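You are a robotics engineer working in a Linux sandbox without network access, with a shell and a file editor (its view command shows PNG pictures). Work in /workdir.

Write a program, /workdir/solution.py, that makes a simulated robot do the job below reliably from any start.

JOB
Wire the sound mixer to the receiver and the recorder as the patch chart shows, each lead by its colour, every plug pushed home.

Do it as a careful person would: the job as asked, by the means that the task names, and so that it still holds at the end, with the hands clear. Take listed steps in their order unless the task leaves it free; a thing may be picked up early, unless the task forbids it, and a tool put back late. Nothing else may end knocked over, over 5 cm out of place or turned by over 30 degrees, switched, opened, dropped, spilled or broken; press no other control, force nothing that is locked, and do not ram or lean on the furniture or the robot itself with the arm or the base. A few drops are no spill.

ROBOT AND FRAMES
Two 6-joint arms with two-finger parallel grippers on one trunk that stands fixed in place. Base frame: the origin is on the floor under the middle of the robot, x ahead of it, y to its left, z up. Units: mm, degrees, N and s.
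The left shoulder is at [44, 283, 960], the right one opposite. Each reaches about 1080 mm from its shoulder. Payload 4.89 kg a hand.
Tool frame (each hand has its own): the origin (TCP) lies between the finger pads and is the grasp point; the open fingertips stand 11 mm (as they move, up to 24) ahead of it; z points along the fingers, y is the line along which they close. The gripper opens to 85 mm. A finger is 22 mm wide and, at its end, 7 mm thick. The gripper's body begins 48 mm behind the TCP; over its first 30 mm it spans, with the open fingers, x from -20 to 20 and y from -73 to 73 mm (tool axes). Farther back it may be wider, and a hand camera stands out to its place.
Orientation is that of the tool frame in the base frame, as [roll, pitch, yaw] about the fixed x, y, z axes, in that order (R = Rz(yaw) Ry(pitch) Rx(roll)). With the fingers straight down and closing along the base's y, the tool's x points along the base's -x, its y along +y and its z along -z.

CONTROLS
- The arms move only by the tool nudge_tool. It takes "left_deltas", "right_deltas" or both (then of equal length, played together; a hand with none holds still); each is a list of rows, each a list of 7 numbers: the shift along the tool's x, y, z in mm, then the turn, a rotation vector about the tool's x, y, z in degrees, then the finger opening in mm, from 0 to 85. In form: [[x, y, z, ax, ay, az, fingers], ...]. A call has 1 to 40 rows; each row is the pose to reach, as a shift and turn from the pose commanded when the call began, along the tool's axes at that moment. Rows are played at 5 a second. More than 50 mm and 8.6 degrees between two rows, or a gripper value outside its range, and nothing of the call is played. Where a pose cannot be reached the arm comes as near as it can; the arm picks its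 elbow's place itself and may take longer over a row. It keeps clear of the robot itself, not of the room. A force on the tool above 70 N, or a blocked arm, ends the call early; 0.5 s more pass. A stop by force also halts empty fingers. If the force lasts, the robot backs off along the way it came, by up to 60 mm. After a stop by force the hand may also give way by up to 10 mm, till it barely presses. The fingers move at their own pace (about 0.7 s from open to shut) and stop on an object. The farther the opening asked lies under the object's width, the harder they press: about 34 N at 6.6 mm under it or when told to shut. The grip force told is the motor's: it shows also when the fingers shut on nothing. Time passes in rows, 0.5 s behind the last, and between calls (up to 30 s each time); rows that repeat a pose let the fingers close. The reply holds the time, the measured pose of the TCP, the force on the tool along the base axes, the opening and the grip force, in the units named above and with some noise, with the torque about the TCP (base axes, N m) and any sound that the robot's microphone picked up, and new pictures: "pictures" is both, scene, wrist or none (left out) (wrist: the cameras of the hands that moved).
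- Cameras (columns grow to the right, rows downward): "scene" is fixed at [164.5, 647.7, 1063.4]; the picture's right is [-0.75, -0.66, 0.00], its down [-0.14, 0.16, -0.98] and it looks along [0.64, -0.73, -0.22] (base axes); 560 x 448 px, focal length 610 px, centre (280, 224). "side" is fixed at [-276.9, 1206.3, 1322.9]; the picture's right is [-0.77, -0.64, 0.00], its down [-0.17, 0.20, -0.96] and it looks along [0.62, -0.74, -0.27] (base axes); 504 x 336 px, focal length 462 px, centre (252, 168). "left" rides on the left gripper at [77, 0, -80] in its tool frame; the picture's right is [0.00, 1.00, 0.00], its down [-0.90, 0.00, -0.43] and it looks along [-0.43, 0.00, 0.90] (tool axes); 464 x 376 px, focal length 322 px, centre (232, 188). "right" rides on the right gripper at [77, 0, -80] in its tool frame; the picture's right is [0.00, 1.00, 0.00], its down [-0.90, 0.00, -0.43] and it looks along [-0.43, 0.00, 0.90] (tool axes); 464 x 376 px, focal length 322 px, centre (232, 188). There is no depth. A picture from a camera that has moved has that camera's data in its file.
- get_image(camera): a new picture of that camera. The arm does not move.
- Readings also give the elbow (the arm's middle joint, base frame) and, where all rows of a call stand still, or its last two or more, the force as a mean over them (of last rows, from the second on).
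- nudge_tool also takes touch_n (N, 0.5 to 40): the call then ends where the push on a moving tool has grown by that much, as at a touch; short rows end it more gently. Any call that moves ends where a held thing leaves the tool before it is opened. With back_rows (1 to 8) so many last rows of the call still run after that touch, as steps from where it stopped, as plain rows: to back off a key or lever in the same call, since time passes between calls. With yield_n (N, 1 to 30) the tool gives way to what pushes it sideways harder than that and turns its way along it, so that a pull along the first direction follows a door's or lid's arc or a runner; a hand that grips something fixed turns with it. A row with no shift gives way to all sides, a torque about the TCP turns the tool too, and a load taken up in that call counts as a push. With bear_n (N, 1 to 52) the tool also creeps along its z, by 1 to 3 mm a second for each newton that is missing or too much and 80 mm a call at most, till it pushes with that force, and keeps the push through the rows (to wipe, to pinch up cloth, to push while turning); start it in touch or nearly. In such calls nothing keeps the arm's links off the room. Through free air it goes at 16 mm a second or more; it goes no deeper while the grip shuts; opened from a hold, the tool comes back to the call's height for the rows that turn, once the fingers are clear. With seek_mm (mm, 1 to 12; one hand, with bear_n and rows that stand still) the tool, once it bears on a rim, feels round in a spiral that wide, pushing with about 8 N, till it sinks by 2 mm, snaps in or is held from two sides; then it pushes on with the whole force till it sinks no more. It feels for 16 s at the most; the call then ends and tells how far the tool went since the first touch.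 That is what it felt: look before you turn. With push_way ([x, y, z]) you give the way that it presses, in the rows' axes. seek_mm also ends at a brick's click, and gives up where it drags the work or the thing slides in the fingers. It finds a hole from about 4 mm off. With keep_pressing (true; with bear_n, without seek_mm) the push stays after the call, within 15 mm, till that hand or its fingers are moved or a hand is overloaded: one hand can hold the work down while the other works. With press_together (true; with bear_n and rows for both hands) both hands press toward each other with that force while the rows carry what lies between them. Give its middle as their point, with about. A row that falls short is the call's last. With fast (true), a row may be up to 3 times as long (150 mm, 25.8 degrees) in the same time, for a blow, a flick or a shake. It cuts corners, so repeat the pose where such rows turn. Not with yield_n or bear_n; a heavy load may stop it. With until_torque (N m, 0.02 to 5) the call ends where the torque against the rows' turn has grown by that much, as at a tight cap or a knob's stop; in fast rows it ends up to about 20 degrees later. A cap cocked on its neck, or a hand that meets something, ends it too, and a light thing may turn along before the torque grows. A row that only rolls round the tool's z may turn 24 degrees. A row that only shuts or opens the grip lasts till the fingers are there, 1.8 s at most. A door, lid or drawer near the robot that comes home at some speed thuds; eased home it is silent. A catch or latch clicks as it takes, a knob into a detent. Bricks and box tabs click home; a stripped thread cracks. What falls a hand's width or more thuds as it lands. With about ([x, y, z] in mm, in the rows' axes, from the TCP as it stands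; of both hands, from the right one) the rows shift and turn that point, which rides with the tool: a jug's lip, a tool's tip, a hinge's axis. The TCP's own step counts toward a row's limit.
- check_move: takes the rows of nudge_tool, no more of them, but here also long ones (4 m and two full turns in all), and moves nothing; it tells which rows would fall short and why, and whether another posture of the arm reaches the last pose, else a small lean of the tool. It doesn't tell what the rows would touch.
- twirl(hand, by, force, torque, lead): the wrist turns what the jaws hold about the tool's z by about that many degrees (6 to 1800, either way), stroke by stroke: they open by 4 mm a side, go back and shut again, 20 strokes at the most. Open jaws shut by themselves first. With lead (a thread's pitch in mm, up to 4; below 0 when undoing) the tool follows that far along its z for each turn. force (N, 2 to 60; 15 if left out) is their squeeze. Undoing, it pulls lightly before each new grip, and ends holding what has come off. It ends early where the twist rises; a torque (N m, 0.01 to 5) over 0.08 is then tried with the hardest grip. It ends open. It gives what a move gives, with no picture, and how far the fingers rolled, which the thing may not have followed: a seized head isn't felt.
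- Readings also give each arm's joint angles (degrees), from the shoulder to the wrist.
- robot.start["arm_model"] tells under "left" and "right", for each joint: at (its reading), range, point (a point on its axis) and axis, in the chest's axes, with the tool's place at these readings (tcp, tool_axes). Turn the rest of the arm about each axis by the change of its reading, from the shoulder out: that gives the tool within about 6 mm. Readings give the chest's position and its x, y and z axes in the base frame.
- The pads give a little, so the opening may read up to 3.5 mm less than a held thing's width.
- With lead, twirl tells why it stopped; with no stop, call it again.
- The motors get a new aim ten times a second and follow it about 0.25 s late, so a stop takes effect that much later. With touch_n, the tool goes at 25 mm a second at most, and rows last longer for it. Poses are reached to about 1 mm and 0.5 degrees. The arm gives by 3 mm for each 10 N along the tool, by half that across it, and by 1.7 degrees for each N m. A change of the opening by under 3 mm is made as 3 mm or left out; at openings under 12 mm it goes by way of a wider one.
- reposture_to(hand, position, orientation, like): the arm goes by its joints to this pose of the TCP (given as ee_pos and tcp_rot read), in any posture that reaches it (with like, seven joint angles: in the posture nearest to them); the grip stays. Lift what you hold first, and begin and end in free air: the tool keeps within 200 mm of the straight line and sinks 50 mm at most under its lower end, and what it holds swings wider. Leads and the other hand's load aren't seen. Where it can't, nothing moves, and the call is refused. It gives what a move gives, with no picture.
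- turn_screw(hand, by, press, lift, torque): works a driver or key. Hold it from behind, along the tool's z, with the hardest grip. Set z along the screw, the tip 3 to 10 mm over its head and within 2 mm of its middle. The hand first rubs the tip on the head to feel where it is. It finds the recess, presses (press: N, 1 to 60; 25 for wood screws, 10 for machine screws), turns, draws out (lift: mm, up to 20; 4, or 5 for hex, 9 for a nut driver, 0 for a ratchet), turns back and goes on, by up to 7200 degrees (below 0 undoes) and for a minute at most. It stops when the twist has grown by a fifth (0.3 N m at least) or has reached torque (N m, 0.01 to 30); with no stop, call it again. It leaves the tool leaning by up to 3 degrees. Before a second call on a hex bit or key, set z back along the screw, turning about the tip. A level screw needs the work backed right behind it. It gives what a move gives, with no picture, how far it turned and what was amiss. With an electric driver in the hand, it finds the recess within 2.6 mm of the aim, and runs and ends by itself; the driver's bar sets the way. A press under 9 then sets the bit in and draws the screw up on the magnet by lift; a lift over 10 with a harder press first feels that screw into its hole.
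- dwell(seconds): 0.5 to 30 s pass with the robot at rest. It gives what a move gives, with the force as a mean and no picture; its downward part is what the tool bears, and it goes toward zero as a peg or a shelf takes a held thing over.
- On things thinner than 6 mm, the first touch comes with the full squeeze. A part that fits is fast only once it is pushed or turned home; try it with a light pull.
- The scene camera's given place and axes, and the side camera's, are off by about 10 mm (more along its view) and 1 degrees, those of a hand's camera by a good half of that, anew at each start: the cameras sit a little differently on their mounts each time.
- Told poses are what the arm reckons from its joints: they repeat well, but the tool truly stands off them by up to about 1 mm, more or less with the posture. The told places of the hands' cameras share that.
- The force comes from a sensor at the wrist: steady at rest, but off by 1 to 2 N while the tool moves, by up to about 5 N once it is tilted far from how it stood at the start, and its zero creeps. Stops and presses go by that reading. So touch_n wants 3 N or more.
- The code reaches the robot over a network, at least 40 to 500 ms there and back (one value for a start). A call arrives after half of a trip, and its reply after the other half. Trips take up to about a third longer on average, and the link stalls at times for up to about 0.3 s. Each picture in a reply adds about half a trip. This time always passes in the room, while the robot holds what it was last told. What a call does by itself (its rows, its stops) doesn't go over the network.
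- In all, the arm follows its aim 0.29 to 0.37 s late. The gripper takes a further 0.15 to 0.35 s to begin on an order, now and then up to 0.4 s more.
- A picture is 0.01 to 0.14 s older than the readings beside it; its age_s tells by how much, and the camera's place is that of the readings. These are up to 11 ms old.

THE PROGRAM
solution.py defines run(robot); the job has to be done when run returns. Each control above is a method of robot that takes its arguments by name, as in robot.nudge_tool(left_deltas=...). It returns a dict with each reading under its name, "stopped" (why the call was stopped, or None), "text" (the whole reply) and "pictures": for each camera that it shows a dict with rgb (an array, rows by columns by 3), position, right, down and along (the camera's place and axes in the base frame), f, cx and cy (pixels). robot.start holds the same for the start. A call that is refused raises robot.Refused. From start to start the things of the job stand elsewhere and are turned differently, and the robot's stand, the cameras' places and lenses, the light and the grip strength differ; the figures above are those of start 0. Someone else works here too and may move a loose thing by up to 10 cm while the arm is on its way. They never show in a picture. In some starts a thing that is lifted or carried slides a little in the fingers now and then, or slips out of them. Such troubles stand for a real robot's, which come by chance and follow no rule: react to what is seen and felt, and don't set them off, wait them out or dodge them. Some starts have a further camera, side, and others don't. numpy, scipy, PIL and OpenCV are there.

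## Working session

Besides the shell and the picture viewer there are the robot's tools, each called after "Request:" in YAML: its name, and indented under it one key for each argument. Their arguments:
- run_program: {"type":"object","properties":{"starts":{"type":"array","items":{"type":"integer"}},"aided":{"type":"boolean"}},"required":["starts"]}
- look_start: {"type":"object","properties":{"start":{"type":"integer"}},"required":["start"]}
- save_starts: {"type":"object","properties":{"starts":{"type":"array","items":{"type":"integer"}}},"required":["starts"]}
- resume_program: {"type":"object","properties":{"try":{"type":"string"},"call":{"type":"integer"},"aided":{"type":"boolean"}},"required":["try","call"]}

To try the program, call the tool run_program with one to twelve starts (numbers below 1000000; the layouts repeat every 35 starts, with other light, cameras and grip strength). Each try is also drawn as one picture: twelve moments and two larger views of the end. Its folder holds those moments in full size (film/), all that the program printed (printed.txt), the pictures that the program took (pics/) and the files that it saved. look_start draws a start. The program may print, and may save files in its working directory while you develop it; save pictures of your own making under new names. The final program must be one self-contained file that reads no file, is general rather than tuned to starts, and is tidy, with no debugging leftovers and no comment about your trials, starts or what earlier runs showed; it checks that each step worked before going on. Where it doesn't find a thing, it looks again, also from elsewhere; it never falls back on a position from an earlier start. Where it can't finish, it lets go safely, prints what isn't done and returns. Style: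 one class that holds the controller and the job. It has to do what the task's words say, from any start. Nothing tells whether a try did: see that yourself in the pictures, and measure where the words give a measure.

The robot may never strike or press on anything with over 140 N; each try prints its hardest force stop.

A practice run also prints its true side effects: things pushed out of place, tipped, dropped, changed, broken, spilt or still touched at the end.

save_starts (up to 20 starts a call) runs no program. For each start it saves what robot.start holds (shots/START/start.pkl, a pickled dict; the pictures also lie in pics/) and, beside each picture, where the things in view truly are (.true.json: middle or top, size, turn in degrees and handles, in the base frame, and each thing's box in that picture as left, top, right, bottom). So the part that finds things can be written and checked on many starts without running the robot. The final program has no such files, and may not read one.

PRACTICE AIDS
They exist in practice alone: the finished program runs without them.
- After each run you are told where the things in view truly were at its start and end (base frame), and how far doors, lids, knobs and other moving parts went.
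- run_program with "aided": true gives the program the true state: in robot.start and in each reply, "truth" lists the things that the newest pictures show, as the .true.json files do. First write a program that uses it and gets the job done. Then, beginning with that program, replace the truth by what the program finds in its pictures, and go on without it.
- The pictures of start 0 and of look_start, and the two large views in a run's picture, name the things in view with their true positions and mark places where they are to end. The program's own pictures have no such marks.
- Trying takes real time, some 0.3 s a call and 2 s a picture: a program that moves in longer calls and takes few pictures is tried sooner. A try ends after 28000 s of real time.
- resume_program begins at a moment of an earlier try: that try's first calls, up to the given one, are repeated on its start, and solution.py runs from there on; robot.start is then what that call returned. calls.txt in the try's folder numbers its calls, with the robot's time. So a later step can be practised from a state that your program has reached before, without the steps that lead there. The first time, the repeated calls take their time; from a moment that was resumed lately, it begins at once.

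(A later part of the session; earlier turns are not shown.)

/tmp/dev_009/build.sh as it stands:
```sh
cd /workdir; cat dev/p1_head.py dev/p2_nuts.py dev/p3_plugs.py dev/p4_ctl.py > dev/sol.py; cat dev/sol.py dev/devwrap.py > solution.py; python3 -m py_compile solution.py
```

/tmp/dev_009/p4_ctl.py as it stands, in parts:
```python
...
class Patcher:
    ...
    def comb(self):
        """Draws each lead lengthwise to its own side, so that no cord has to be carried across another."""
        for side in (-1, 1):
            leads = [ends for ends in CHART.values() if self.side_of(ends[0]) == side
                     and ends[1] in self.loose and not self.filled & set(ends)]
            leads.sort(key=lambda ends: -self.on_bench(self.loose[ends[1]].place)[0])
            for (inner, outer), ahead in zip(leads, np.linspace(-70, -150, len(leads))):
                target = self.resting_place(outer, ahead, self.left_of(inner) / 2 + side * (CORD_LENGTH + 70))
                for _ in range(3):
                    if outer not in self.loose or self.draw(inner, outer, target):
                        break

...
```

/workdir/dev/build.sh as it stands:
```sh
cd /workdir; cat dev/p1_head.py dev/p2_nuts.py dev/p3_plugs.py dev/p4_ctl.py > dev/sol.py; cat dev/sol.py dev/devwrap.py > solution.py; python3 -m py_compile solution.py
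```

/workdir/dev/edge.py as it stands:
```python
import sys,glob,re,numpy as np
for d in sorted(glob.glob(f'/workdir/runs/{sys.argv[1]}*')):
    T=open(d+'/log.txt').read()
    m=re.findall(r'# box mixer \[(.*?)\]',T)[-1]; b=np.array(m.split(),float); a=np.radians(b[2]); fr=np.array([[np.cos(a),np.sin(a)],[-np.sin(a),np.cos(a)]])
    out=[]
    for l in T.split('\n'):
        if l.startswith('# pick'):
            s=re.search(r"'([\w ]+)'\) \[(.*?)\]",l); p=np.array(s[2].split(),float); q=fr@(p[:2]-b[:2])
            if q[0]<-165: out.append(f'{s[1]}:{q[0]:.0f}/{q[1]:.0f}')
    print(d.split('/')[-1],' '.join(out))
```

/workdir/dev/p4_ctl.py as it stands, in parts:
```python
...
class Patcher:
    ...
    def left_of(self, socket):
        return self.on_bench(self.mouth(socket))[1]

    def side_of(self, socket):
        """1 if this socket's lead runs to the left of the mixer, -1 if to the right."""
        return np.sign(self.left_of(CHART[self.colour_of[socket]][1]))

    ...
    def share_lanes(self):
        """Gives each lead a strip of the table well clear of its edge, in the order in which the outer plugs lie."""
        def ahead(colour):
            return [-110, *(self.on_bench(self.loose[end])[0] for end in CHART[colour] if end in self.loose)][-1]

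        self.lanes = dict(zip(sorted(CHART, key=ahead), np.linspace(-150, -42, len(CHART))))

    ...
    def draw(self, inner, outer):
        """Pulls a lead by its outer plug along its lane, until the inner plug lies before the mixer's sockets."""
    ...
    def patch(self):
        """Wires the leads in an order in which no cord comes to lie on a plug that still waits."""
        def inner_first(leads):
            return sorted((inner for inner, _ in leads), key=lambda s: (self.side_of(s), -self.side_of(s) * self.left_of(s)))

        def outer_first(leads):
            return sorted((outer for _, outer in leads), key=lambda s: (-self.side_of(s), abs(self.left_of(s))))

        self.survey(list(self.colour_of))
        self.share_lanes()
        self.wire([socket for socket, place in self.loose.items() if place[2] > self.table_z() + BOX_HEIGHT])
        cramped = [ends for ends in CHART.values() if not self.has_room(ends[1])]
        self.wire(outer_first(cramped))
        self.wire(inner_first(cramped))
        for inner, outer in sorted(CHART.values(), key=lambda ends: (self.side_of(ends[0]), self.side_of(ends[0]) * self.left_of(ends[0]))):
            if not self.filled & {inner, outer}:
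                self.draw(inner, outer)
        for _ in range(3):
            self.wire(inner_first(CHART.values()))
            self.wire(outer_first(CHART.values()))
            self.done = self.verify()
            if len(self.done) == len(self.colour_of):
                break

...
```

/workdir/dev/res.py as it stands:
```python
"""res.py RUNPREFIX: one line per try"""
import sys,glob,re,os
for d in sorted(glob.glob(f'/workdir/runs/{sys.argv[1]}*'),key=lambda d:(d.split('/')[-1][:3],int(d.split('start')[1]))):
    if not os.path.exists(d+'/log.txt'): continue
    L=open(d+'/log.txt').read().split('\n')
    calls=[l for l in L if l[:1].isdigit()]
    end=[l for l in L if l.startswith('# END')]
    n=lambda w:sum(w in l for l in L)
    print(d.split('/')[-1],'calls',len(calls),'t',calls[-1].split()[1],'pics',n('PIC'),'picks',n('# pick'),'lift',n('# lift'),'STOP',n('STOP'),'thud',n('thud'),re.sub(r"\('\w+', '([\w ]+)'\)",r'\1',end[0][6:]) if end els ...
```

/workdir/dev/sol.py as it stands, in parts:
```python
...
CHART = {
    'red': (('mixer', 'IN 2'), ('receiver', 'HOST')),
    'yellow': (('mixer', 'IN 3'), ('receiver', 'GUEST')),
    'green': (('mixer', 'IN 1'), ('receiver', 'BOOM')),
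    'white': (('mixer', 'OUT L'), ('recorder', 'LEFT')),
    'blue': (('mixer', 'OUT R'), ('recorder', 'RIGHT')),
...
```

View /workdir/dev/o.png

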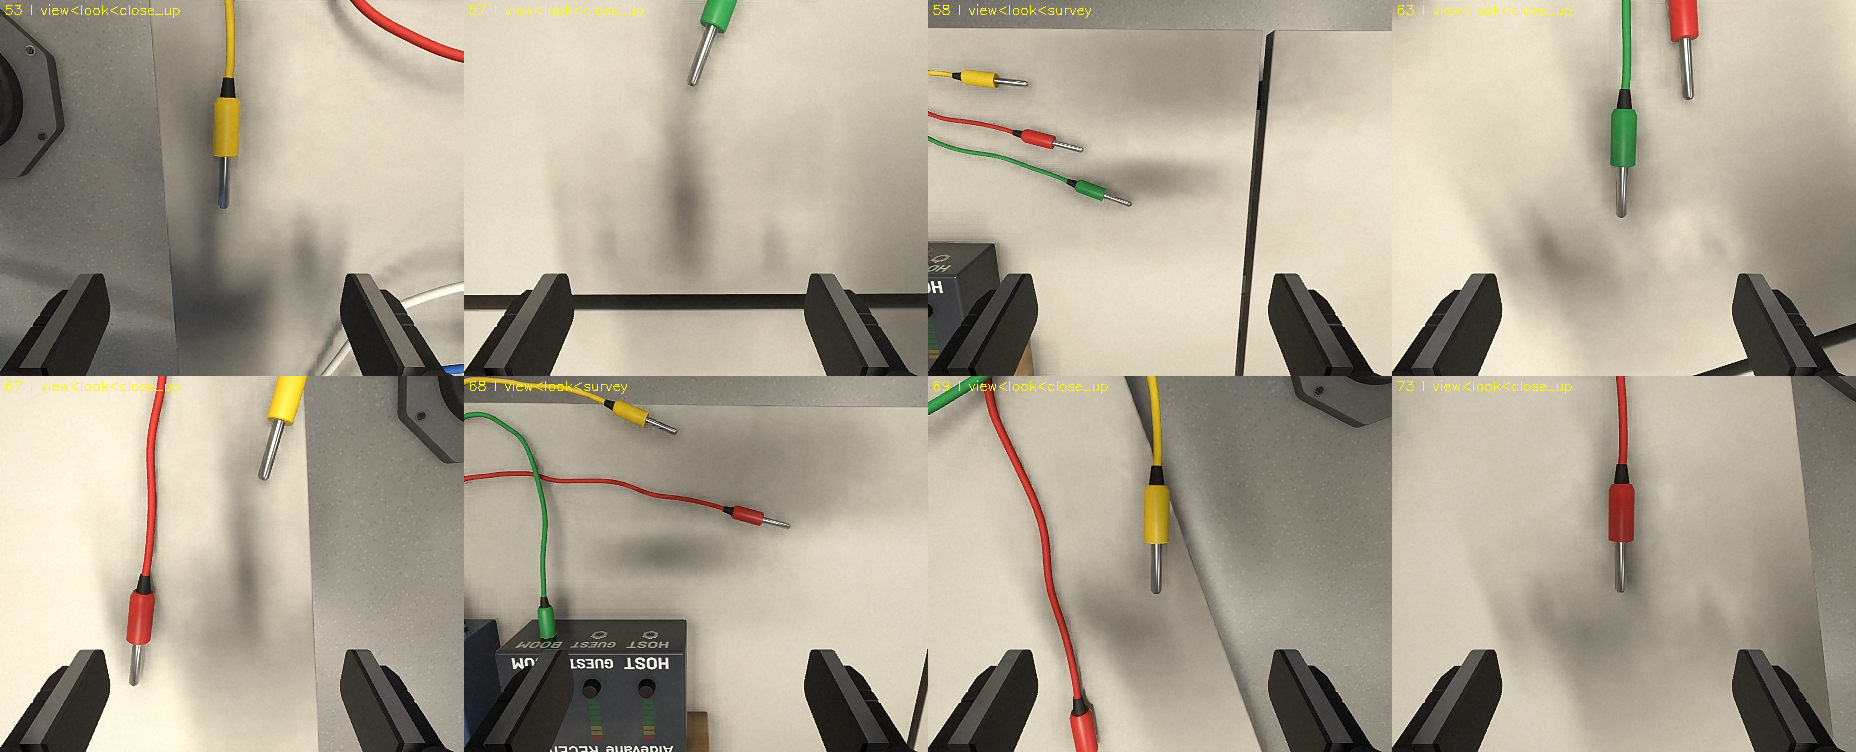

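```bash
cd /workdir && cp -r dev /tmp/dev_013 && python - <<'EOF'
p='dev/p4_ctl.py'
s=open(p).read()
def rep(a,b,n=1):
    global s
    assert s.count(a)==n,(a,s.count(a))
    s=s.replace(a,b)
rep('''        """Gives each lead a strip of the table well clear of its edge, in the order in which the outer plugs lie."""''',
'''        """Gives each lead a strip of the table, clear of its edge, in the order in which the outer plugs lie."""''')
rep('''        self.lanes = dict(zip(sorted(CHART, key=ahead), np.linspace(-150, -42, len(CHART))))''',
'''        for side in (-1, 1):
            colours = sorted((c for c, (inner, _) in CHART.items() if self.side_of(inner) == side), key=ahead, reverse=True)
            self.lanes.update(zip(colours, -78 + 18 * (len(colours) - 1) - 36 * np.arange(len(colours))))''')
rep('''        for inner, outer in sorted(CHART.values(), key=lambda ends: (self.side_of(ends[0]), self.side_of(ends[0]) * self.left_of(ends[0]))):
            if not self.filled & {inner, outer}:
                self.draw(inner, outer)''','''        for colour in self.lanes:
            if self.filled.isdisjoint(CHART[colour]):
                self.draw(*CHART[colour])''')
open(p,'w').write(s)
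EOF
bash dev/build.sh && python -c "import solution"
```

```text
(no output)
```

Request:
run_program:
  starts: [59,60,62,63,64,68,36,43,49,51,61,66]
  aided: true

```text
start 59: the program ran to its end; ended at 910 s after 422 calls; force stops 0; side effects: none; picture: runs/014_start59/film.png
truly, at the start (base frame, mm): red jack lead middle [751.0, 53.0, 743.0]; red jack plug middle [748.0, 286.0, 747.0], turned 1.0 degrees; red jack plug middle [754.0, -180.0, 747.0], turned 1.0 degrees; yellow jack lead middle [678.0, 65.0, 743.0]; yellow jack plug middle [672.0, 298.0, 747.0], turned 2.0 degrees; yellow jack plug middle [684.0, -168.0, 747.0], turned 2.0 degrees; green jack lead middle [821.0, 48.0, 743.0]; green jack plug middle [822.0, 281.0, 747.0], turned 0.0 degrees; green jack plug middle [821.0, -185.0, 747.0], turned 0.0 degrees; white jack lead middle [703.0, -37.0, 743.0]; white jack plug middle [714.0, 195.0, 747.0], turned -2.0 degrees; white jack plug middle [691.0, -270.0, 747.0], turned -2.0 degrees; blue jack lead middle [797.0, -120.0, 743.0]; blue jack plug middle [792.0, 113.0, 747.0], turned 2.0 degrees; blue jack plug middle [802.0, -353.0, 747.0], turned 2.0 degrees; sound recorder middle [912.0, -243.0, 780.0], turned -94.0 degrees
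truly, at the end (base frame, mm): red jack lead middle [745.0, 184.0, 758.0]; red jack plug middle [856.0, 296.0, 780.0], turned -87.0 degrees; red jack plug middle [856.0, 59.0, 780.0], turned -117.0 degrees; yellow jack lead middle [743.0, 122.0, 759.0]; yellow jack plug middle [856.0, 246.0, 780.0], turned 82.0 degrees; yellow jack plug middle [856.0, 10.0, 780.0], turned 91.0 degrees; green jack lead middle [731.0, 137.0, 758.0]; green jack plug middle [856.0, 196.0, 780.0], turned -89.0 degrees; green jack plug middle [856.0, 109.0, 780.0], turned 90.0 degrees; white jack lead middle [734.0, -132.0, 762.0]; white jack plug middle [856.0, -41.0, 780.0], turned 62.0 degrees; white jack plug middle [856.0, -212.0, 780.0], turned 158.0 degrees; blue jack lead middle [734.0, -182.0, 762.0]; blue jack plug middle [856.0, -90.0, 780.0], turned -89.0 degrees; blue jack plug middle [856.0, -271.0, 780.0], turned -92.0 degrees

start 60: the program ran to its end; ended at 981 s after 456 calls; force stops 0; side effects: none; picture: runs/014_start60/film.png
truly, at the start (base frame, mm): red jack lead middle [705.0, 71.0, 743.0]; red jack plug middle [707.0, 304.0, 747.0], turned 0.0 degrees; red jack plug middle [703.0, -162.0, 747.0], turned 0.0 degrees; yellow jack lead middle [635.0, 28.0, 743.0]; yellow jack plug middle [632.0, 261.0, 747.0], turned 1.0 degrees; yellow jack plug middle [638.0, -205.0, 747.0], turned 1.0 degrees; green jack lead middle [774.0, 60.0, 743.0]; green jack plug middle [774.0, 293.0, 747.0], turned 0.0 degrees; green jack plug middle [774.0, -173.0, 747.0], turned 0.0 degrees; white jack lead middle [677.0, -87.0, 743.0]; white jack plug middle [678.0, 146.0, 747.0], turned 0.0 degrees; white jack plug middle [677.0, -320.0, 747.0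], turned 0.0 degrees; blue jack lead middle [718.0, -75.0, 743.0]; blue jack plug middle [729.0, 158.0, 747.0], turned -2.0 degrees; blue jack plug middle [708.0, -308.0, 747.0], turned -2.0 degrees; sound recorder middle [863.0, -215.0, 780.0], turned -86.0 degrees
truly, at the end (base frame, mm): red jack lead middle [696.0, 182.0, 760.0]; red jack plug middle [806.0, 312.0, 780.0], turned -77.0 degrees; red jack plug middle [806.0, 60.0, 780.0], turned 106.0 degrees; yellow jack lead middle [695.0, 132.0, 763.0]; yellow jack plug middle [806.0, 262.0, 780.0], turned -82.0 degrees; yellow jack plug middle [806.0, 10.0, 780.0], turned 91.0 degrees; green jack lead middle [680.0, 157.0, 759.0]; green jack plug middle [806.0, 212.0, 780.0], turned 88.0 degrees; green jack plug middle [806.0, 110.0, 780.0], turned 92.0 degrees; white jack lead middle [682.0, -117.0, 760.0]; white jack plug middle [806.0, -40.0, 780.0], turned 89.0 degrees; white jack plug middle [806.0, -184.0, 780.0], turned 100.0 degrees; blue jack lead middle [684.0, -181.0, 760.0]; blue jack plug middle [806.0, -90.0, 780.0], turned -66.0 degrees; blue jack plug middle [806.0, -244.0, 780.0], turned -115.0 degrees; battery box middle [680.0, -845.0, 754.0], turned -98.0 degrees

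start 62: the program ran to its end; ended at 853 s after 408 calls; force stops 0; side effects: none; picture: runs/014_start62/film.png
truly, at the start (base frame, mm): red jack lead middle [699.0, 109.0, 744.0]; red jack plug middle [712.0, 342.0, 747.0], turned -3.0 degrees; red jack plug middle [671.0, -123.0, 747.0], turned 172.0 degrees; yellow jack lead middle [648.0, 172.0, 743.0]; yellow jack plug middle [656.0, 404.0, 747.0], turned -2.0 degrees; yellow jack plug middle [640.0, -61.0, 747.0], turned -2.0 degrees; green jack lead middle [764.0, 59.0, 743.0]; green jack plug middle [771.0, 292.0, 747.0], turned -1.0 degrees; green jack plug middle [757.0, -173.0, 747.0], turned -1.0 degrees; white jack lead middle [679.0, -69.0, 743.0]; white jack plug middle [676.0, 163.0, 747.0], turned -8.0 degrees; white jack plug middle [700.0, -301.0, 747.0], turned 3.0 degrees; blue jack lead middle [736.0, -39.0, 743.0]; blue jack plug middle [726.0, 194.0, 747.0], turned 3.0 degrees; blue jack plug middle [746.0, -272.0, 747.0], turned 3.0 degrees; sound recorder middle [870.0, -230.0, 780.0], turned -90.0 degrees
truly, at the end (base frame, mm): red jack lead middle [695.0, 180.0, 760.0]; red jack plug middle [806.0, 308.0, 780.0], turned 34.0 degrees; red jack plug middle [806.0, 60.0, 780.0], turned 165.0 degrees; yellow jack lead middle [694.0, 130.0, 763.0]; yellow jack plug middle [806.0, 258.0, 780.0], turned -46.0 degrees; yellow jack plug middle [806.0, 10.0, 780.0], turned 95.0 degrees; green jack lead middle [690.0, 176.0, 756.0]; green jack plug middle [806.0, 208.0, 780.0], turned 79.0 degrees; green jack plug middle [806.0, 110.0, 780.0], turned 93.0 degrees; white jack lead middle [683.0, -123.0, 761.0]; white jack plug middle [806.0, -40.0, 780.0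], turned -76.0 degrees; white jack plug middle [806.0, -200.0, 780.0], turned -117.0 degrees; blue jack lead middle [684.0, -182.0, 760.0]; blue jack plug middle [806.0, -90.0, 780.0], turned 72.0 degrees; blue jack plug middle [806.0, -260.0, 780.0], turned 144.0 degrees; battery box middle [680.0, -845.0, 754.0], turned -98.0 degrees

start 63: the program ran to its end; ended at 1404 s after 560 calls; force stops 0; side effects: none; picture: runs/014_start63/film.png
truly, at the start (base frame, mm): red jack lead middle [702.0, 128.0, 743.0]; red jack plug middle [706.0, 361.0, 747.0], turned 0.0 degrees; red jack plug middle [698.0, -105.0, 747.0], turned 0.0 degrees; yellow jack lead middle [626.0, 19.0, 743.0]; yellow jack plug middle [628.0, 252.0, 747.0], turned 0.0 degrees; yellow jack plug middle [625.0, -214.0, 747.0], turned 0.0 degrees; green jack lead middle [782.0, -7.0, 743.0]; green jack plug middle [786.0, 226.0, 747.0], turned -1.0 degrees; green jack plug middle [777.0, -240.0, 747.0], turned -1.0 degrees; white jack lead middle [672.0, -26.0, 743.0]; white jack plug middle [675.0, 207.0, 747.0], turned 0.0 degrees; white jack plug middle [669.0, -259.0, 747.0], turned 0.0 degrees; blue jack lead middle [729.0, -31.0, 743.0]; blue jack plug middle [734.0, 202.0, 747.0], turned -1.0 degrees; blue jack plug middle [724.0, -264.0, 747.0], turned -1.0 degrees; microphone receiver middle [870.0, 260.0, 780.0], turned -90.0 degrees
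truly, at the end (base frame, mm): red jack lead middle [696.0, 177.0, 761.0]; red jack plug middle [806.0, 310.0, 780.0], turned -89.0 degrees; red jack plug middle [806.0, 60.0, 780.0], turned -178.0 degrees; yellow jack lead middle [694.0, 134.0, 760.0]; yellow jack plug middle [806.0, 260.0, 780.0], turned 54.0 degrees; yellow jack plug middle [806.0, 10.0, 780.0], turned 115.0 degrees; green jack lead middle [682.0, 172.0, 760.0]; green jack plug middle [806.0, 110.0, 780.0], turned 90.0 degrees; green jack plug middle [806.0, 210.0, 780.0], turned 90.0 degrees; white jack lead middle [683.0, -128.0, 761.0]; white jack plug middle [806.0, -40.0, 780.0], turned 41.0 degrees; white jack plug middle [806.0, -209.0, 780.0], turned 117.0 degrees; blue jack lead middle [684.0, -186.0, 760.0]; blue jack plug middle [806.0, -90.0, 780.0], turned 69.0 degrees; blue jack plug middle [806.0, -269.0, 780.0], turned -112.0 degrees; battery box middle [680.0, -845.0, 754.0], turned -98.0 degrees

start 64: the program ran to its end; ended at 995 s after 392 calls; force stops 0; side effects: none; picture: runs/014_start64/film.png
truly, at the start (base frame, mm): red jack lead middle [754.0, 57.0, 743.0]; red jack plug middle [741.0, 289.0, 747.0], turned 4.0 degrees; red jack plug middle [767.0, -176.0, 747.0], turned 4.0 degrees; yellow jack lead middle [693.0, 149.0, 743.0]; yellow jack plug middle [693.0, 382.0, 747.0], turned 1.0 degrees; yellow jack plug middle [693.0, -84.0, 747.0], turned 1.0 degrees; green jack lead middle [829.0, 63.0, 743.0]; green jack plug middle [825.0, 296.0, 747.0], turned 2.0 degrees; green jack plug middle [830.0, -171.0, 747.0], turned 2.0 degrees; white jack lead middle [708.0, -84.0, 743.0]; white jack plug middle [717.0, 149.0, 747.0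], turned -2.0 degrees; white jack plug middle [699.0, -317.0, 747.0], turned -2.0 degrees; blue jack lead middle [815.0, -67.0, 743.0]; blue jack plug middle [803.0, 165.0, 747.0], turned 4.0 degrees; blue jack plug middle [828.0, -300.0, 747.0], turned 4.0 degrees; sound recorder middle [920.0, -230.0, 780.0], turned -90.0 degrees
truly, at the end (base frame, mm): red jack lead middle [744.0, 183.0, 760.0]; red jack plug middle [856.0, 310.0, 780.0], turned -89.0 degrees; red jack plug middle [856.0, 66.0, 780.0], turned -130.0 degrees; yellow jack lead middle [743.0, 133.0, 761.0]; yellow jack plug middle [856.0, 259.0, 780.0], turned -87.0 degrees; yellow jack plug middle [856.0, 16.0, 780.0], turned -116.0 degrees; green jack lead middle [730.0, 156.0, 761.0]; green jack plug middle [856.0, 210.0, 780.0], turned 52.0 degrees; green jack plug middle [856.0, 115.0, 780.0], turned 91.0 degrees; white jack lead middle [733.0, -122.0, 761.0]; white jack plug middle [856.0, -34.0, 780.0], turned -42.0 degrees; white jack plug middle [856.0, -201.0, 780.0], turned -148.0 degrees; blue jack lead middle [734.0, -176.0, 760.0]; blue jack plug middle [856.0, -84.0, 780.0], turned -63.0 degrees; blue jack plug middle [856.0, -260.0, 780.0], turned 93.0 degrees

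start 68: the program ran to its end; ended at 854 s after 394 calls; force stops 0; side effects: none; picture: runs/014_start68/film.png
truly, at the start (base frame, mm): red jack lead middle [763.0, 38.0, 743.0]; red jack plug middle [766.0, 271.0, 747.0], turned 0.0 degrees; red jack plug middle [760.0, -195.0, 747.0], turned 0.0 degrees; yellow jack lead middle [687.0, 53.0, 743.0]; yellow jack plug middle [690.0, 286.0, 747.0], turned 0.0 degrees; yellow jack plug middle [685.0, -180.0, 747.0], turned 0.0 degrees; green jack lead middle [819.0, 20.0, 743.0]; green jack plug middle [825.0, 253.0, 747.0], turned -1.0 degrees; green jack plug middle [813.0, -213.0, 747.0], turned -1.0 degrees; white jack lead middle [731.0, -165.0, 743.0]; white jack plug middle [734.0, 68.0, 747.0], turned 0.0 degrees; white jack plug middle [728.0, -398.0, 747.0], turned 0.0 degrees; blue jack lead middle [782.0, -62.0, 743.0]; blue jack plug middle [787.0, 170.0, 747.0], turned -1.0 degrees; blue jack plug middle [777.0, -295.0, 747.0], turned -1.0 degrees; microphone receiver middle [919.0, 210.0, 780.0], turned -89.0 degrees
truly, at the end (base frame, mm): red jack lead middle [745.0, 130.0, 760.0]; red jack plug middle [856.0, 260.0, 780.0], turned -89.0 degrees; red jack plug middle [856.0, 10.0, 780.0], turned 128.0 degrees; yellow jack lead middle [745.0, 81.0, 761.0]; yellow jack plug middle [856.0, 210.0, 780.0], turned -67.0 degrees; yellow jack plug middle [856.0, -40.0, 780.0], turned 93.0 degrees; green jack lead middle [729.0, 105.0, 761.0]; green jack plug middle [856.0, 160.0, 780.0], turned -76.0 degrees; green jack plug middle [856.0, 60.0, 780.0], turned 92.0 degrees; white jack lead middle [733.0, -175.0, 761.0]; white jack plug middle [856.0, -90.0, 780.0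], turned 77.0 degrees; white jack plug middle [856.0, -250.0, 780.0], turned 177.0 degrees; blue jack lead middle [733.0, -227.0, 760.0]; blue jack plug middle [856.0, -140.0, 780.0], turned 57.0 degrees; blue jack plug middle [856.0, -310.0, 780.0], turned -108.0 degrees

start 36: the program ran to its end; ended at 833 s after 394 calls; force stops 0; side effects: none; picture: runs/014_start36/film.png
truly, at the start (base frame, mm): red jack lead middle [686.0, 424.0, 743.0]; red jack plug middle [536.0, 603.0, 747.0], turned 41.0 degrees; red jack plug middle [835.0, 246.0, 747.0], turned 40.0 degrees; yellow jack lead middle [733.0, 319.0, 743.0]; yellow jack plug middle [565.0, 480.0, 747.0], turned 46.0 degrees; yellow jack plug middle [914.0, 175.0, 747.0], turned 58.0 degrees; green jack lead middle [788.0, 378.0, 743.0]; green jack plug middle [623.0, 542.0, 747.0], turned 45.0 degrees; green jack plug middle [952.0, 213.0, 747.0], turned 45.0 degrees; white jack lead middle [792.0, 239.0, 743.0]; white jack plug middle [615.0, 391.0, 747.0], turned 50.0 degrees; white jack plug middle [969.0, 88.0, 747.0], turned 51.0 degrees; blue jack lead middle [807.0, 305.0, 744.0]; blue jack plug middle [636.0, 463.0, 747.0], turned -41.0 degrees; blue jack plug middle [977.0, 145.0, 747.0], turned 47.0 degrees
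truly, at the end (base frame, mm): red jack lead middle [644.0, 408.0, 760.0]; red jack plug middle [634.0, 577.0, 780.0], turned -44.0 degrees; red jack plug middle [806.0, 404.0, 780.0], turned 144.0 degrees; yellow jack lead middle [678.0, 372.0, 764.0]; yellow jack plug middle [669.0, 542.0, 780.0], turned -36.0 degrees; yellow jack plug middle [842.0, 369.0, 780.0], turned -66.0 degrees; green jack lead middle [639.0, 405.0, 757.0]; green jack plug middle [704.0, 506.0, 780.0], turned 81.0 degrees; green jack plug middle [771.0, 439.0, 780.0], turned 136.0 degrees; white jack lead middle [845.0, 189.0, 761.0]; white jack plug middle [877.0, 334.0, 780.0], turned -41.0 degrees; white jack plug middle [988.0, 222.0, 780.0], turned -51.0 degrees; blue jack lead middle [889.0, 148.0, 761.0]; blue jack plug middle [912.0, 298.0, 780.0], turned -45.0 degrees; blue jack plug middle [1030.0, 180.0, 780.0], turned -46.0 degrees; microphone receiver middle [715.0, 588.0, 780.0], turned -45.0 degrees

start 43: the program ran to its end; ended at 1192 s after 507 calls; force stops 0; side effects: none; picture: runs/014_start43/film.png
truly, at the start (base frame, mm): red jack lead middle [736.0, 33.0, 743.0]; red jack plug middle [723.0, 266.0, 747.0], turned 3.0 degrees; red jack plug middle [745.0, -200.0, 747.0], turned 13.0 degrees; yellow jack lead middle [707.0, 9.0, 745.0]; yellow jack plug middle [691.0, 240.0, 747.0], turned 2.0 degrees; yellow jack plug middle [773.0, -210.0, 747.0], turned -62.0 degrees; green jack lead middle [827.0, 34.0, 745.0]; green jack plug middle [826.0, 267.0, 747.0], turned 0.0 degrees; green jack plug middle [814.0, -198.0, 747.0], turned -179.0 degrees; white jack lead middle [713.0, -110.0, 744.0]; white jack plug middle [773.0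, 114.0, 747.0], turned -30.0 degrees; white jack plug middle [683.0, -341.0, 747.0], turned -4.0 degrees; blue jack lead middle [810.0, -137.0, 744.0]; blue jack plug middle [805.0, 95.0, 747.0], turned -38.0 degrees; blue jack plug middle [810.0, -369.0, 747.0], turned 0.0 degrees; sound recorder middle [916.0, -270.0, 780.0], turned -89.0 degrees
truly, at the end (base frame, mm): red jack lead middle [744.0, 134.0, 759.0]; red jack plug middle [856.0, 259.0, 780.0], turned -88.0 degrees; red jack plug middle [856.0, 16.0, 780.0], turned -99.0 degrees; yellow jack lead middle [760.0, 58.0, 765.0]; yellow jack plug middle [856.0, 209.0, 780.0], turned 89.0 degrees; yellow jack plug middle [856.0, -34.0, 780.0], turned 94.0 degrees; green jack lead middle [731.0, 117.0, 763.0]; green jack plug middle [856.0, 160.0, 780.0], turned -90.0 degrees; green jack plug middle [856.0, 66.0, 780.0], turned -89.0 degrees; white jack lead middle [742.0, -153.0, 760.0]; white jack plug middle [856.0, -240.0, 780.0], turned 89.0 degrees; white jack plug middle [856.0, -84.0, 780.0], turned -103.0 degrees; blue jack lead middle [767.0, -159.0, 772.0]; blue jack plug middle [856.0, -299.0, 780.0], turned 89.0 degrees; blue jack plug middle [856.0, -134.0, 780.0], turned 91.0 degrees

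start 49: the program ran to its end; ended at 1151 s after 514 calls; force stops 0; side effects: none; picture: runs/014_start49/film.png
truly, at the start (base frame, mm): red jack lead middle [758.0, 115.0, 743.0]; red jack plug middle [755.0, 348.0, 747.0], turned 1.0 degrees; red jack plug middle [766.0, -118.0, 747.0], turned 3.0 degrees; yellow jack lead middle [677.0, 122.0, 743.0]; yellow jack plug middle [680.0, 355.0, 747.0], turned 1.0 degrees; yellow jack plug middle [674.0, -111.0, 747.0], turned 0.0 degrees; green jack lead middle [832.0, 19.0, 743.0]; green jack plug middle [828.0, 252.0, 747.0], turned 1.0 degrees; green jack plug middle [836.0, -214.0, 747.0], turned 1.0 degrees; white jack lead middle [720.0, -81.0, 746.0]; white jack plug middle [660.0, 138.0, 748.0], turned 0.0 degrees; white jack plug middle [737.0, -312.0, 747.0], turned 4.0 degrees; blue jack lead middle [734.0, 14.0, 744.0]; blue jack plug middle [726.0, 246.0, 747.0], turned 6.0 degrees; blue jack plug middle [752.0, -217.0, 747.0], turned 4.0 degrees; sound recorder middle [920.0, -230.0, 780.0], turned -90.0 degrees
truly, at the end (base frame, mm): red jack lead middle [745.0, 182.0, 759.0]; red jack plug middle [856.0, 309.0, 780.0], turned -73.0 degrees; red jack plug middle [856.0, 60.0, 780.0], turned 102.0 degrees; yellow jack lead middle [745.0, 131.0, 761.0]; yellow jack plug middle [856.0, 259.0, 780.0], turned -5.0 degrees; yellow jack plug middle [856.0, 10.0, 780.0], turned 159.0 degrees; green jack lead middle [730.0, 154.0, 761.0]; green jack plug middle [856.0, 210.0, 780.0], turned -57.0 degrees; green jack plug middle [856.0, 109.0, 780.0], turned 92.0 degrees; white jack lead middle [733.0, -124.0, 760.0]; white jack plug middle [856.0, -201.0, 780.0],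 turned 61.0 degrees; blue jack lead middle [734.0, -185.0, 760.0]; blue jack plug middle [856.0, -90.0, 780.0], turned -54.0 degrees; blue jack plug middle [856.0, -260.0, 780.0], turned -107.0 degrees

start 51: the program ran to its end; ended at 1544 s after 715 calls; force stops 0; side effects: patch yellow lead a on the floor; patch yellow lead b on the floor; picture: runs/014_start51/film.png
truly, at the start (base frame, mm): red jack lead middle [699.0, 69.0, 743.0]; red jack plug middle [711.0, 302.0, 747.0], turned -2.0 degrees; red jack plug middle [688.0, -163.0, 747.0], turned -2.0 degrees; yellow jack lead middle [645.0, 92.0, 743.0]; yellow jack plug middle [665.0, 324.0, 747.0], turned -2.0 degrees; yellow jack plug middle [590.0, -133.0, 747.0], turned -179.0 degrees; green jack lead middle [757.0, 74.0, 743.0]; green jack plug middle [754.0, 307.0, 747.0], turned 4.0 degrees; green jack plug middle [731.0, -157.0, 747.0], turned -13.0 degrees; white jack lead middle [660.0, -51.0, 743.0]; white jack plug middle [687.0, 180.0, 747.0], turned -6.0 degrees; white jack plug middle [633.0, -283.0, 747.0], turned -6.0 degrees; blue jack lead middle [777.0, -109.0, 744.0]; blue jack plug middle [745.0, 122.0, 747.0], turned -78.0 degrees; blue jack plug middle [806.0, -340.0, 747.0], turned 6.0 degrees; microphone receiver middle [870.0, 260.0, 780.0], turned -90.0 degrees
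truly, at the end (base frame, mm): red jack lead middle [741.0, 138.0, 778.0]; red jack plug middle [806.0, 309.0, 780.0], turned -81.0 degrees; red jack plug middle [806.0, 67.0, 780.0], turned 93.0 degrees; yellow jack lead middle [702.0, 459.0, 4.0]; yellow jack plug middle [549.0, 454.0, 7.0], turned 63.0 degrees; yellow jack plug middle [612.0, 510.0, 7.0], turned 104.0 degrees; green jack lead middle [722.0, 102.0, 768.0]; green jack plug middle [806.0, 210.0, 780.0], turned -54.0 degrees; green jack plug middle [806.0, 117.0, 780.0], turned 114.0 degrees; white jack lead middle [682.0, -110.0, 759.0]; white jack plug middle [806.0, -33.0, 780.0], turned -15.0 degrees; white jack plug middle [806.0, -181.0, 780.0], turned -111.0 degrees; blue jack lead middle [742.0, -93.0, 776.0]; blue jack plug middle [806.0, -241.0, 780.0], turned 87.0 degrees; blue jack plug middle [806.0, -83.0, 780.0], turned 90.0 degrees; battery box middle [680.0, -845.0, 754.0], turned -98.0 degrees
Not done: the yellow plug is not known to be home in IN 3 of the mixer.
Not done: the yellow plug is not known to be home in GUEST of the receiver.

start 61: the program ran to its end; ended at 1077 s after 437 calls; force stops 0; side effects: none; picture: runs/014_start61/film.png
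truly, at the start (base frame, mm): red jack lead middle [732.0, 159.0, 745.0]; red jack plug middle [708.0, 389.0, 747.0], turned 2.0 degrees; red jack plug middle [800.0, -61.0, 747.0], turned -54.0 degrees; yellow jack lead middle [648.0, 149.0, 743.0]; yellow jack plug middle [648.0, 382.0, 747.0], turned -1.0 degrees; yellow jack plug middle [654.0, -84.0, 747.0], turned 3.0 degrees; green jack lead middle [774.0, 110.0, 743.0]; green jack plug middle [774.0, 343.0, 747.0], turned 0.0 degrees; green jack plug middle [774.0, -123.0, 747.0], turned -1.0 degrees; white jack lead middle [626.0, 65.0, 743.0]; white jack plug middle [620.0, 298.0, 747.0], turned 2.0 degrees; white jack plug middle [637.0, -167.0, 747.0], turned 5.0 degrees; blue jack lead middle [721.0, 13.0, 743.0]; blue jack plug middle [736.0, 245.0, 747.0], turned -2.0 degrees; blue jack plug middle [707.0, -220.0, 747.0], turned -1.0 degrees; sound recorder middle [863.0, -192.0, 780.0], turned -96.0 degrees
truly, at the end (base frame, mm): red jack lead middle [694.0, 227.0, 759.0]; red jack plug middle [806.0, 354.0, 780.0], turned -70.0 degrees; red jack plug middle [806.0, 110.0, 780.0], turned 93.0 degrees; yellow jack lead middle [694.0, 179.0, 761.0]; yellow jack plug middle [806.0, 304.0, 780.0], turned -3.0 degrees; yellow jack plug middle [806.0, 60.0, 780.0], turned -117.0 degrees; green jack lead middle [680.0, 200.0, 761.0]; green jack plug middle [806.0, 254.0, 780.0], turned 88.0 degrees; green jack plug middle [806.0, 160.0, 780.0], turned 92.0 degrees; white jack lead middle [682.0, -85.0, 760.0]; white jack plug middle [806.0, 10.0, 780.0], turned -85.0 degrees; white jack plug middle [803.0, -158.0, 780.0], turned 146.0 degrees; blue jack lead middle [680.0, -130.0, 760.0]; blue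 jack plug middle [798.0, -217.0, 780.0], turned 24.0 degrees; blue jack plug middle [806.0, -40.0, 780.0], turned 92.0 degrees; battery box middle [680.0, -795.0, 754.0], turned -98.0 degrees

start 66: the program ran to its end; ended at 1065 s after 461 calls; force stops 0; side effects: none; picture: runs/014_start66/film.png
truly, at the start (base frame, mm): red jack lead middle [762.0, 89.0, 743.0]; red jack plug middle [769.0, 322.0, 747.0], turned -1.0 degrees; red jack plug middle [755.0, -143.0, 747.0], turned 12.0 degrees; yellow jack lead middle [735.0, 53.0, 745.0]; yellow jack plug middle [722.0, 285.0, 747.0], turned -4.0 degrees; yellow jack plug middle [795.0, -170.0, 747.0], turned -68.0 degrees; green jack lead middle [817.0, 16.0, 743.0]; green jack plug middle [810.0, 249.0, 747.0], turned 2.0 degrees; green jack plug middle [819.0, -217.0, 747.0], turned 0.0 degrees; white jack lead middle [689.0, -112.0, 743.0]; white jack plug middle [674.0, 120.0, 747.0], turned 4.0 degrees; white jack plug middle [706.0, -345.0, 747.0], turned 4.0 degrees; blue jack lead middle [775.0, -135.0, 746.0]; blue jack plug middle [786.0, 97.0, 747.0], turned -10.0 degrees; blue jack plug middle [800.0, -367.0, 747.0], turned -168.0 degrees; sound recorder middle [914.0, -263.0, 780.0], turned -88.0 degrees
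truly, at the end (base frame, mm): red jack lead middle [744.0, 135.0, 760.0]; red jack plug middle [856.0, 260.0, 780.0], turned -78.0 degrees; red jack plug middle [856.0, 16.0, 780.0], turned 101.0 degrees; yellow jack lead middle [745.0, 85.0, 760.0]; yellow jack plug middle [856.0, 210.0, 780.0], turned 90.0 degrees; yellow jack plug middle [856.0, -34.0, 780.0], turned 90.0 degrees; green jack lead middle [730.0, 106.0, 761.0]; green jack plug middle [856.0, 160.0, 780.0], turned -65.0 degrees; green jack plug middle [856.0, 65.0, 780.0], turned 91.0 degrees; white jack lead middle [735.0, -170.0, 760.0]; white jack plug middle [856.0, -84.0, 780.0], turned 68.0 degrees; white jack plug middle [856.0, -234.0, 780.0], turned -113.0 degrees; blue jack lead middle [732.0, -212.0, 764.0]; blue jack plug middle [856.0, -293.0, 780.0], turned -90.0 degrees; blue jack plug middle [856.0, -134.0, 780.0], turned -90.0 degrees
```

```bash
cd /workdir && python dev/res.py 014; python dev/edge.py 014; python dev/lg.py 014_start51 | cut -c1-520 | head -24; python dev/lg.py 014_start61 | cut -c1-300 | tail -6
```

```text
014_start36 calls 394 t 832.8 pics 79 picks 15 lift 0 STOP 0 thud 1 filled 10 tries {RIGHT: 2} real 616
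014_start43 calls 507 t 1191.9 pics 104 picks 18 lift 2 STOP 1 thud 0 filled 10 tries {IN 1: 2} real 877
014_start49 calls 514 t 1150.5 pics 118 picks 15 lift 1 STOP 0 thud 0 filled 10 tries {} real 775
014_start51 calls 715 t 1543.9 pics 180 picks 15 lift 1 STOP 0 thud 2 filled 8 tries {IN 3: 9, GUEST: 9, IN 1: 2} real 905
014_start59 calls 422 t 910.0 pics 86 picks 15 lift 1 STOP 0 thud 0 filled 10 tries {} real 650
014_start60 calls 456 t 981.0 pics 90 picks 18 lift 0 STOP 2 thud 1 filled 10 tries {BOOM: 4} real 673
014_start61 calls 437 t 1077.0 pics 93 picks 16 lift 1 STOP 0 thud 0 filled 10 tries {} real 690
014_start62 calls 408 t 853.1 pics 82 picks 15 lift 0 STOP 0 thud 0 filled 10 tries {} real 607
014_start63 calls 560 t 1404.0 pics 111 picks 14 lift 1 STOP 0 thud 0 filled 10 tries {IN 1: 7} real 791
014_start64 calls 392 t 995.3 pics 80 picks 15 lift 0 STOP 0 thud 0 filled 10 tries {} real 592
014_start66 calls 461 t 1064.6 pics 89 picks 18 lift 1 STOP 0 thud 0 filled 10 tries {OUT R: 3} real 728
014_start68 calls 394 t 853.9 pics 80 picks 15 lift 0 STOP 0 thud 0 filled 10 tries {} real 580
014_start36 OUT L:-169/103
014_start43 LEFT:-177/-297 GUEST:-171/266 RIGHT:-199/-233
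014_start49 GUEST:-181/323
014_start51 LEFT:-176/-290 HOST:-167/339
014_start59 LEFT:-169/-270 GUEST:-189/280
014_start60 GUEST:-179/241
014_start61 LEFT:-174/-217 OUT L:-182/-50
014_start62 IN 3:-171/19
014_start63 GUEST:-183/235 IN 3:-165/31
014_start64 GUEST:-165/358
014_start66 
014_start68 GUEST:-174/316

@22 p9 calibration right 35 [-4.4 2.4 -0.9 -0.1 -0 0.1 779.7 804 13.8 2.4 801.2 -217.1 1.9] [0.2 0.3 0.6] | see13:b746/112/96(0.83),r688/-155/-92(0.74),w686/170/84(0.72),g732/-149/-105(0.7)
@45 p20 calibration left 41 [1 6.7 3.8 -0.1 0.6 -0.3 779.9 804.9 14.8 2.6 810.4 259.5 0.1] [0.1 0.2 0.4] | see21:y664/314/88(0.74),b747/110/94(0.73),r711/293/88(0.71),g755/297/90(0.71),w686/168/84(0.59) | see22:b804/-332/-84(0.81),r688/-151/-93(0.8),w634/-274/-97(0.8),g734/-145/-104(0.7) | see23: | see24:b804/-328/-83(0.77) | see25:b746/113/96(0.8) | see26:b747/110/96(0.84),g754/297/94(0.73) | see27:b804/-331/-84(0.85) | see28:b747/111/96(0.81),y664/315/88(0.79),w687/170/82(0.66) | see29:r688/-154/-93(0.86),g733/-1
@81 p33 RIGHT [804 -331.2 746.4 -84 ] r r0 t0 c0.0 [0, 1] landed 0 22 -0.6 closed34 -0.1 | see35:w634/-274/-97(0.87)
@99 p35 LEFT [633.8 -273.5 746.4 -97 ] r r0 t0 c0.0 [0, 0] landed 0 22 -0.4 closed36 -0.1 | see37:g755/298/92(0.85),r712/292/82(0.8)
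@118 p37 BOOM [755.2 297.5 746.6 92.5] l r-5 t0 c5.0 [0, 3] landed 0 22 -0.3 closed38 -0.1 | see39:y665/315/88(0.83),r711/292/88(0.82)
@136 p39 HOST [710.7 292.2 746.6 88.5] l r0 t0 c0.0 [0, 1] landed 0 22 -0.5 closed40 0.4 | see41:y665/314/85(0.82)
@154 p41 GUEST [665 314.2 746.6 85 ] l r0 t0 c0.0 [0, 0] landed 0 22 -0.4 closed42 0.0 <thud@169> <thud@170> | see43: | see44:r699/64/-92(0.81),w669/-43/90(0.75),g736/91/86(0.54) | see45:r699/62/-92(0.86),b730/140/116(0.8),w669/-44/88(0.67),g735/91/82(0.49) | see46:b731/138/114(0.84)
@181 p46 OUT R [730.6 138.1 746.4 113.5] r r0 t0 c4.3 [0, 97] | see47: | see48:w726/-485/-85(0.68) | see49:w726/-485/-86(0.66) | see50:b769/-303/-92(0.81) | see51:b769/-302/-92(0.86)
@196 p51 RIGHT [769.1 -302.2 746.4 -92.5] r r0 t0 c10.1 [0, 0] landed 0 22 -0.4 closed52 -0.4 lift (mixer, OUT R) -94.8 [-569.9] h0.0 box53[803.8 13.6 2.5] 0.83 h-0.3 entered 11.8 pushed T 22.6 | see55:r699/62/-93(0.73),w669/-44/90(0.71)
@226 p55 OUT L [669.4 -43.9 746.4 90 ] r r0 t0 c0.0 [0, 0] landed 0 22 -0.4 closed56 0.6 h0.4 box57[804.1 13.3 2.6] 0.93 h-0.1 entered 11.7 pushed T 22.5 | see59:r699/62/-94(0.81),g735/91/-102(0.78)
@250 p59 IN 1 [734.7 91.3 746.6 -102.5] l r0 t0 c0.0 [0, 55] landed 0 18 -0.2 closed60 None | see61:g736/92/-103(0.84),r699/62/-92(0.8)
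@264 p61 IN 1 [735.6 91.9 746.6 -103 ] l r0 t0 c0.0 [0, 4] landed 0 22 -0.5 closed62 0.2 h0.4 box63[805.5 14.5 3 ] 0.63 h-0.1 entered 11.6 pushed T 32.3 | see65:r675/75/-72(0.78)
@287 p65 IN 2 [674.7 75.3 746.6 -71.5] l r0 t0 c0.0 [0, 4] landed 0 22 -0.7 closed66 0.2 h1.0 box67[811.5 16.7 0.1] 0.86 h0.6 entered 11.6 pushed T 20.8 | see69: | see70:b694/201/140(0.78) | see71:b694/201/138(0.76) | see72:r684/416/76(0.76),b695/199/142(0.76),g737/471/72(0.73) | see73:w703/-401/-77(0.78) | see74:r685/415/72(0.72),g737/470/70(0.69) | see75:w702/-397/-76(0.69) | see76: | see77: | see78: | see79:b694/200/140(0.83) | see80: | see81:r685/415/74(0.79),g737/471/72(0.78) | see82:w702/-400/-76(0.76) | see8
@502 p122 BOOM [736.9 471.3 746.6 72.5] l r0 t0 c0.0 [0, 0] landed 0 22 -0.6 closed123 0.2 h0.2 box124[810.7 259.5 0.2] 0.91 h0.2 entered 11.4 pushed T 22.3 | see126: | see127:r642/352/58(0.73) | see128: | see129:b696/199/141(0.76),r644/354/57(0.74) | see130:b694/201/140(0.82) | see131:w702/-400/-77(0.78) | see132:w702/-397/-76(0.67) | see133: | see134: | see135: | see136: | see137:b694/200/140(0.83) | see138: | see139:w703/-400/-77(0.8) | see140:r644/355/58(0.76),b698/198/140(0.63) | see141:b695/200/138(0.75) | se
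@569 p143 HOST [644.1 354.7 746.6 58 ] l r0 t0 c0.0 [0, 0] landed 0 22 -0.3 closed144 0.2 h0.4 box145[811.5 258.9 0.3] 0.88 h0.0 entered 11.6 pushed T 22.2 | see147:w703/-400/-78(0.79)
@593 p147 LEFT [702.9 -399.9 746.4 -77.5] r r0 t0 c0.0 [0, 0] landed 0 22 -0.6 closed148 -0.1 h0.4 box149[799 -209.4 -1.7] 0.9 h0.0 entered 11.1 pushed T 31.6 | see151:b695/199/140(0.86)
@616 p151 RIGHT [694.6 199.4 746.4 140 ] r r0 t0 c4.9 [0, 3] landed 0 22 -0.5 closed152 -0.4 h0.0 box153[807.1 -210.6 -2.6] 0.89 h-0.1 entered 11.9 pushed F 25.6 pushed F 0.0 pull 4.7 | see155: | see156: | see157: | see158: | see159: | see160: | see161: | see162: | see163: | see164: | see165: | see166: | see167: | see168: | see169: box170[810.9 16 -0.1] 0.98
@683 p170 gaps {OUT R: -0.6, OUT L: -0.6, IN 2: -1.0, IN 1: -0.8} box171[811.4 259.3 -0.1] 0.96
@686 p171 gaps {HOST: -1.0, BOOM: -0.6} box172[809 -210.8 -1.3] 0.97
@689 p172 gaps {RIGHT: 10.7, LEFT: -0.2} closed173 -0.5 pushed T 17.0 box174[810.4 15.8 -0.1] 0.97
@700 p174 gaps {OUT R: -0.8, OUT L: -0.6, IN 2: -1.0, IN 1: -1.2} box175[811.7 259.4 0 ] 0.95
@703 p175 gaps {HOST: -0.8, BOOM: -0.4} box176[810.1 -211.8 0.1] 0.97
@706 p176 gaps {RIGHT: -0.2, LEFT: -0.2} box177[810.8 15.7 -0.1] 0.97
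@385 p82 LEFT [674.3 -360.7 746.5 -71.5] r r0 t0 c0.0 [0, 0] landed 0 22 -0.3 closed83 0.0 h0.2 box84[802.6 -185.8 -6 ] 0.89 h-0.3 entered 11.7 pushed T 20.5 | see86:b726/-390/-78(0.87)
@408 p86 RIGHT [726.3 -389.8 746.5 -77.5] r r0 t0 c0.0 [0, 1] landed 0 22 -0.5 closed87 0.2 h-0.1 box88[802.4 -185.3 -6.4] 0.88 h-0.5 entered 12.4 pushed T 23.4 box90[810.1 59.6 0 ] 0.97
@430 p90 gaps {IN 3: 0.0, OUT R: -0.6, IN 2: -0.6, IN 1: -0.6, OUT L: -0.4} box91[809.8 303.3 -0.2] 0.97
@433 p91 gaps {BOOM: -0.2, GUEST: 0.0, HOST: 0.1} box92[804.9 -187.7 -4.6] 0.96
@436 p92 gaps {RIGHT: -0.6, LEFT: -0.8}
@437 p92 END filled 10 tries {} real 690
```

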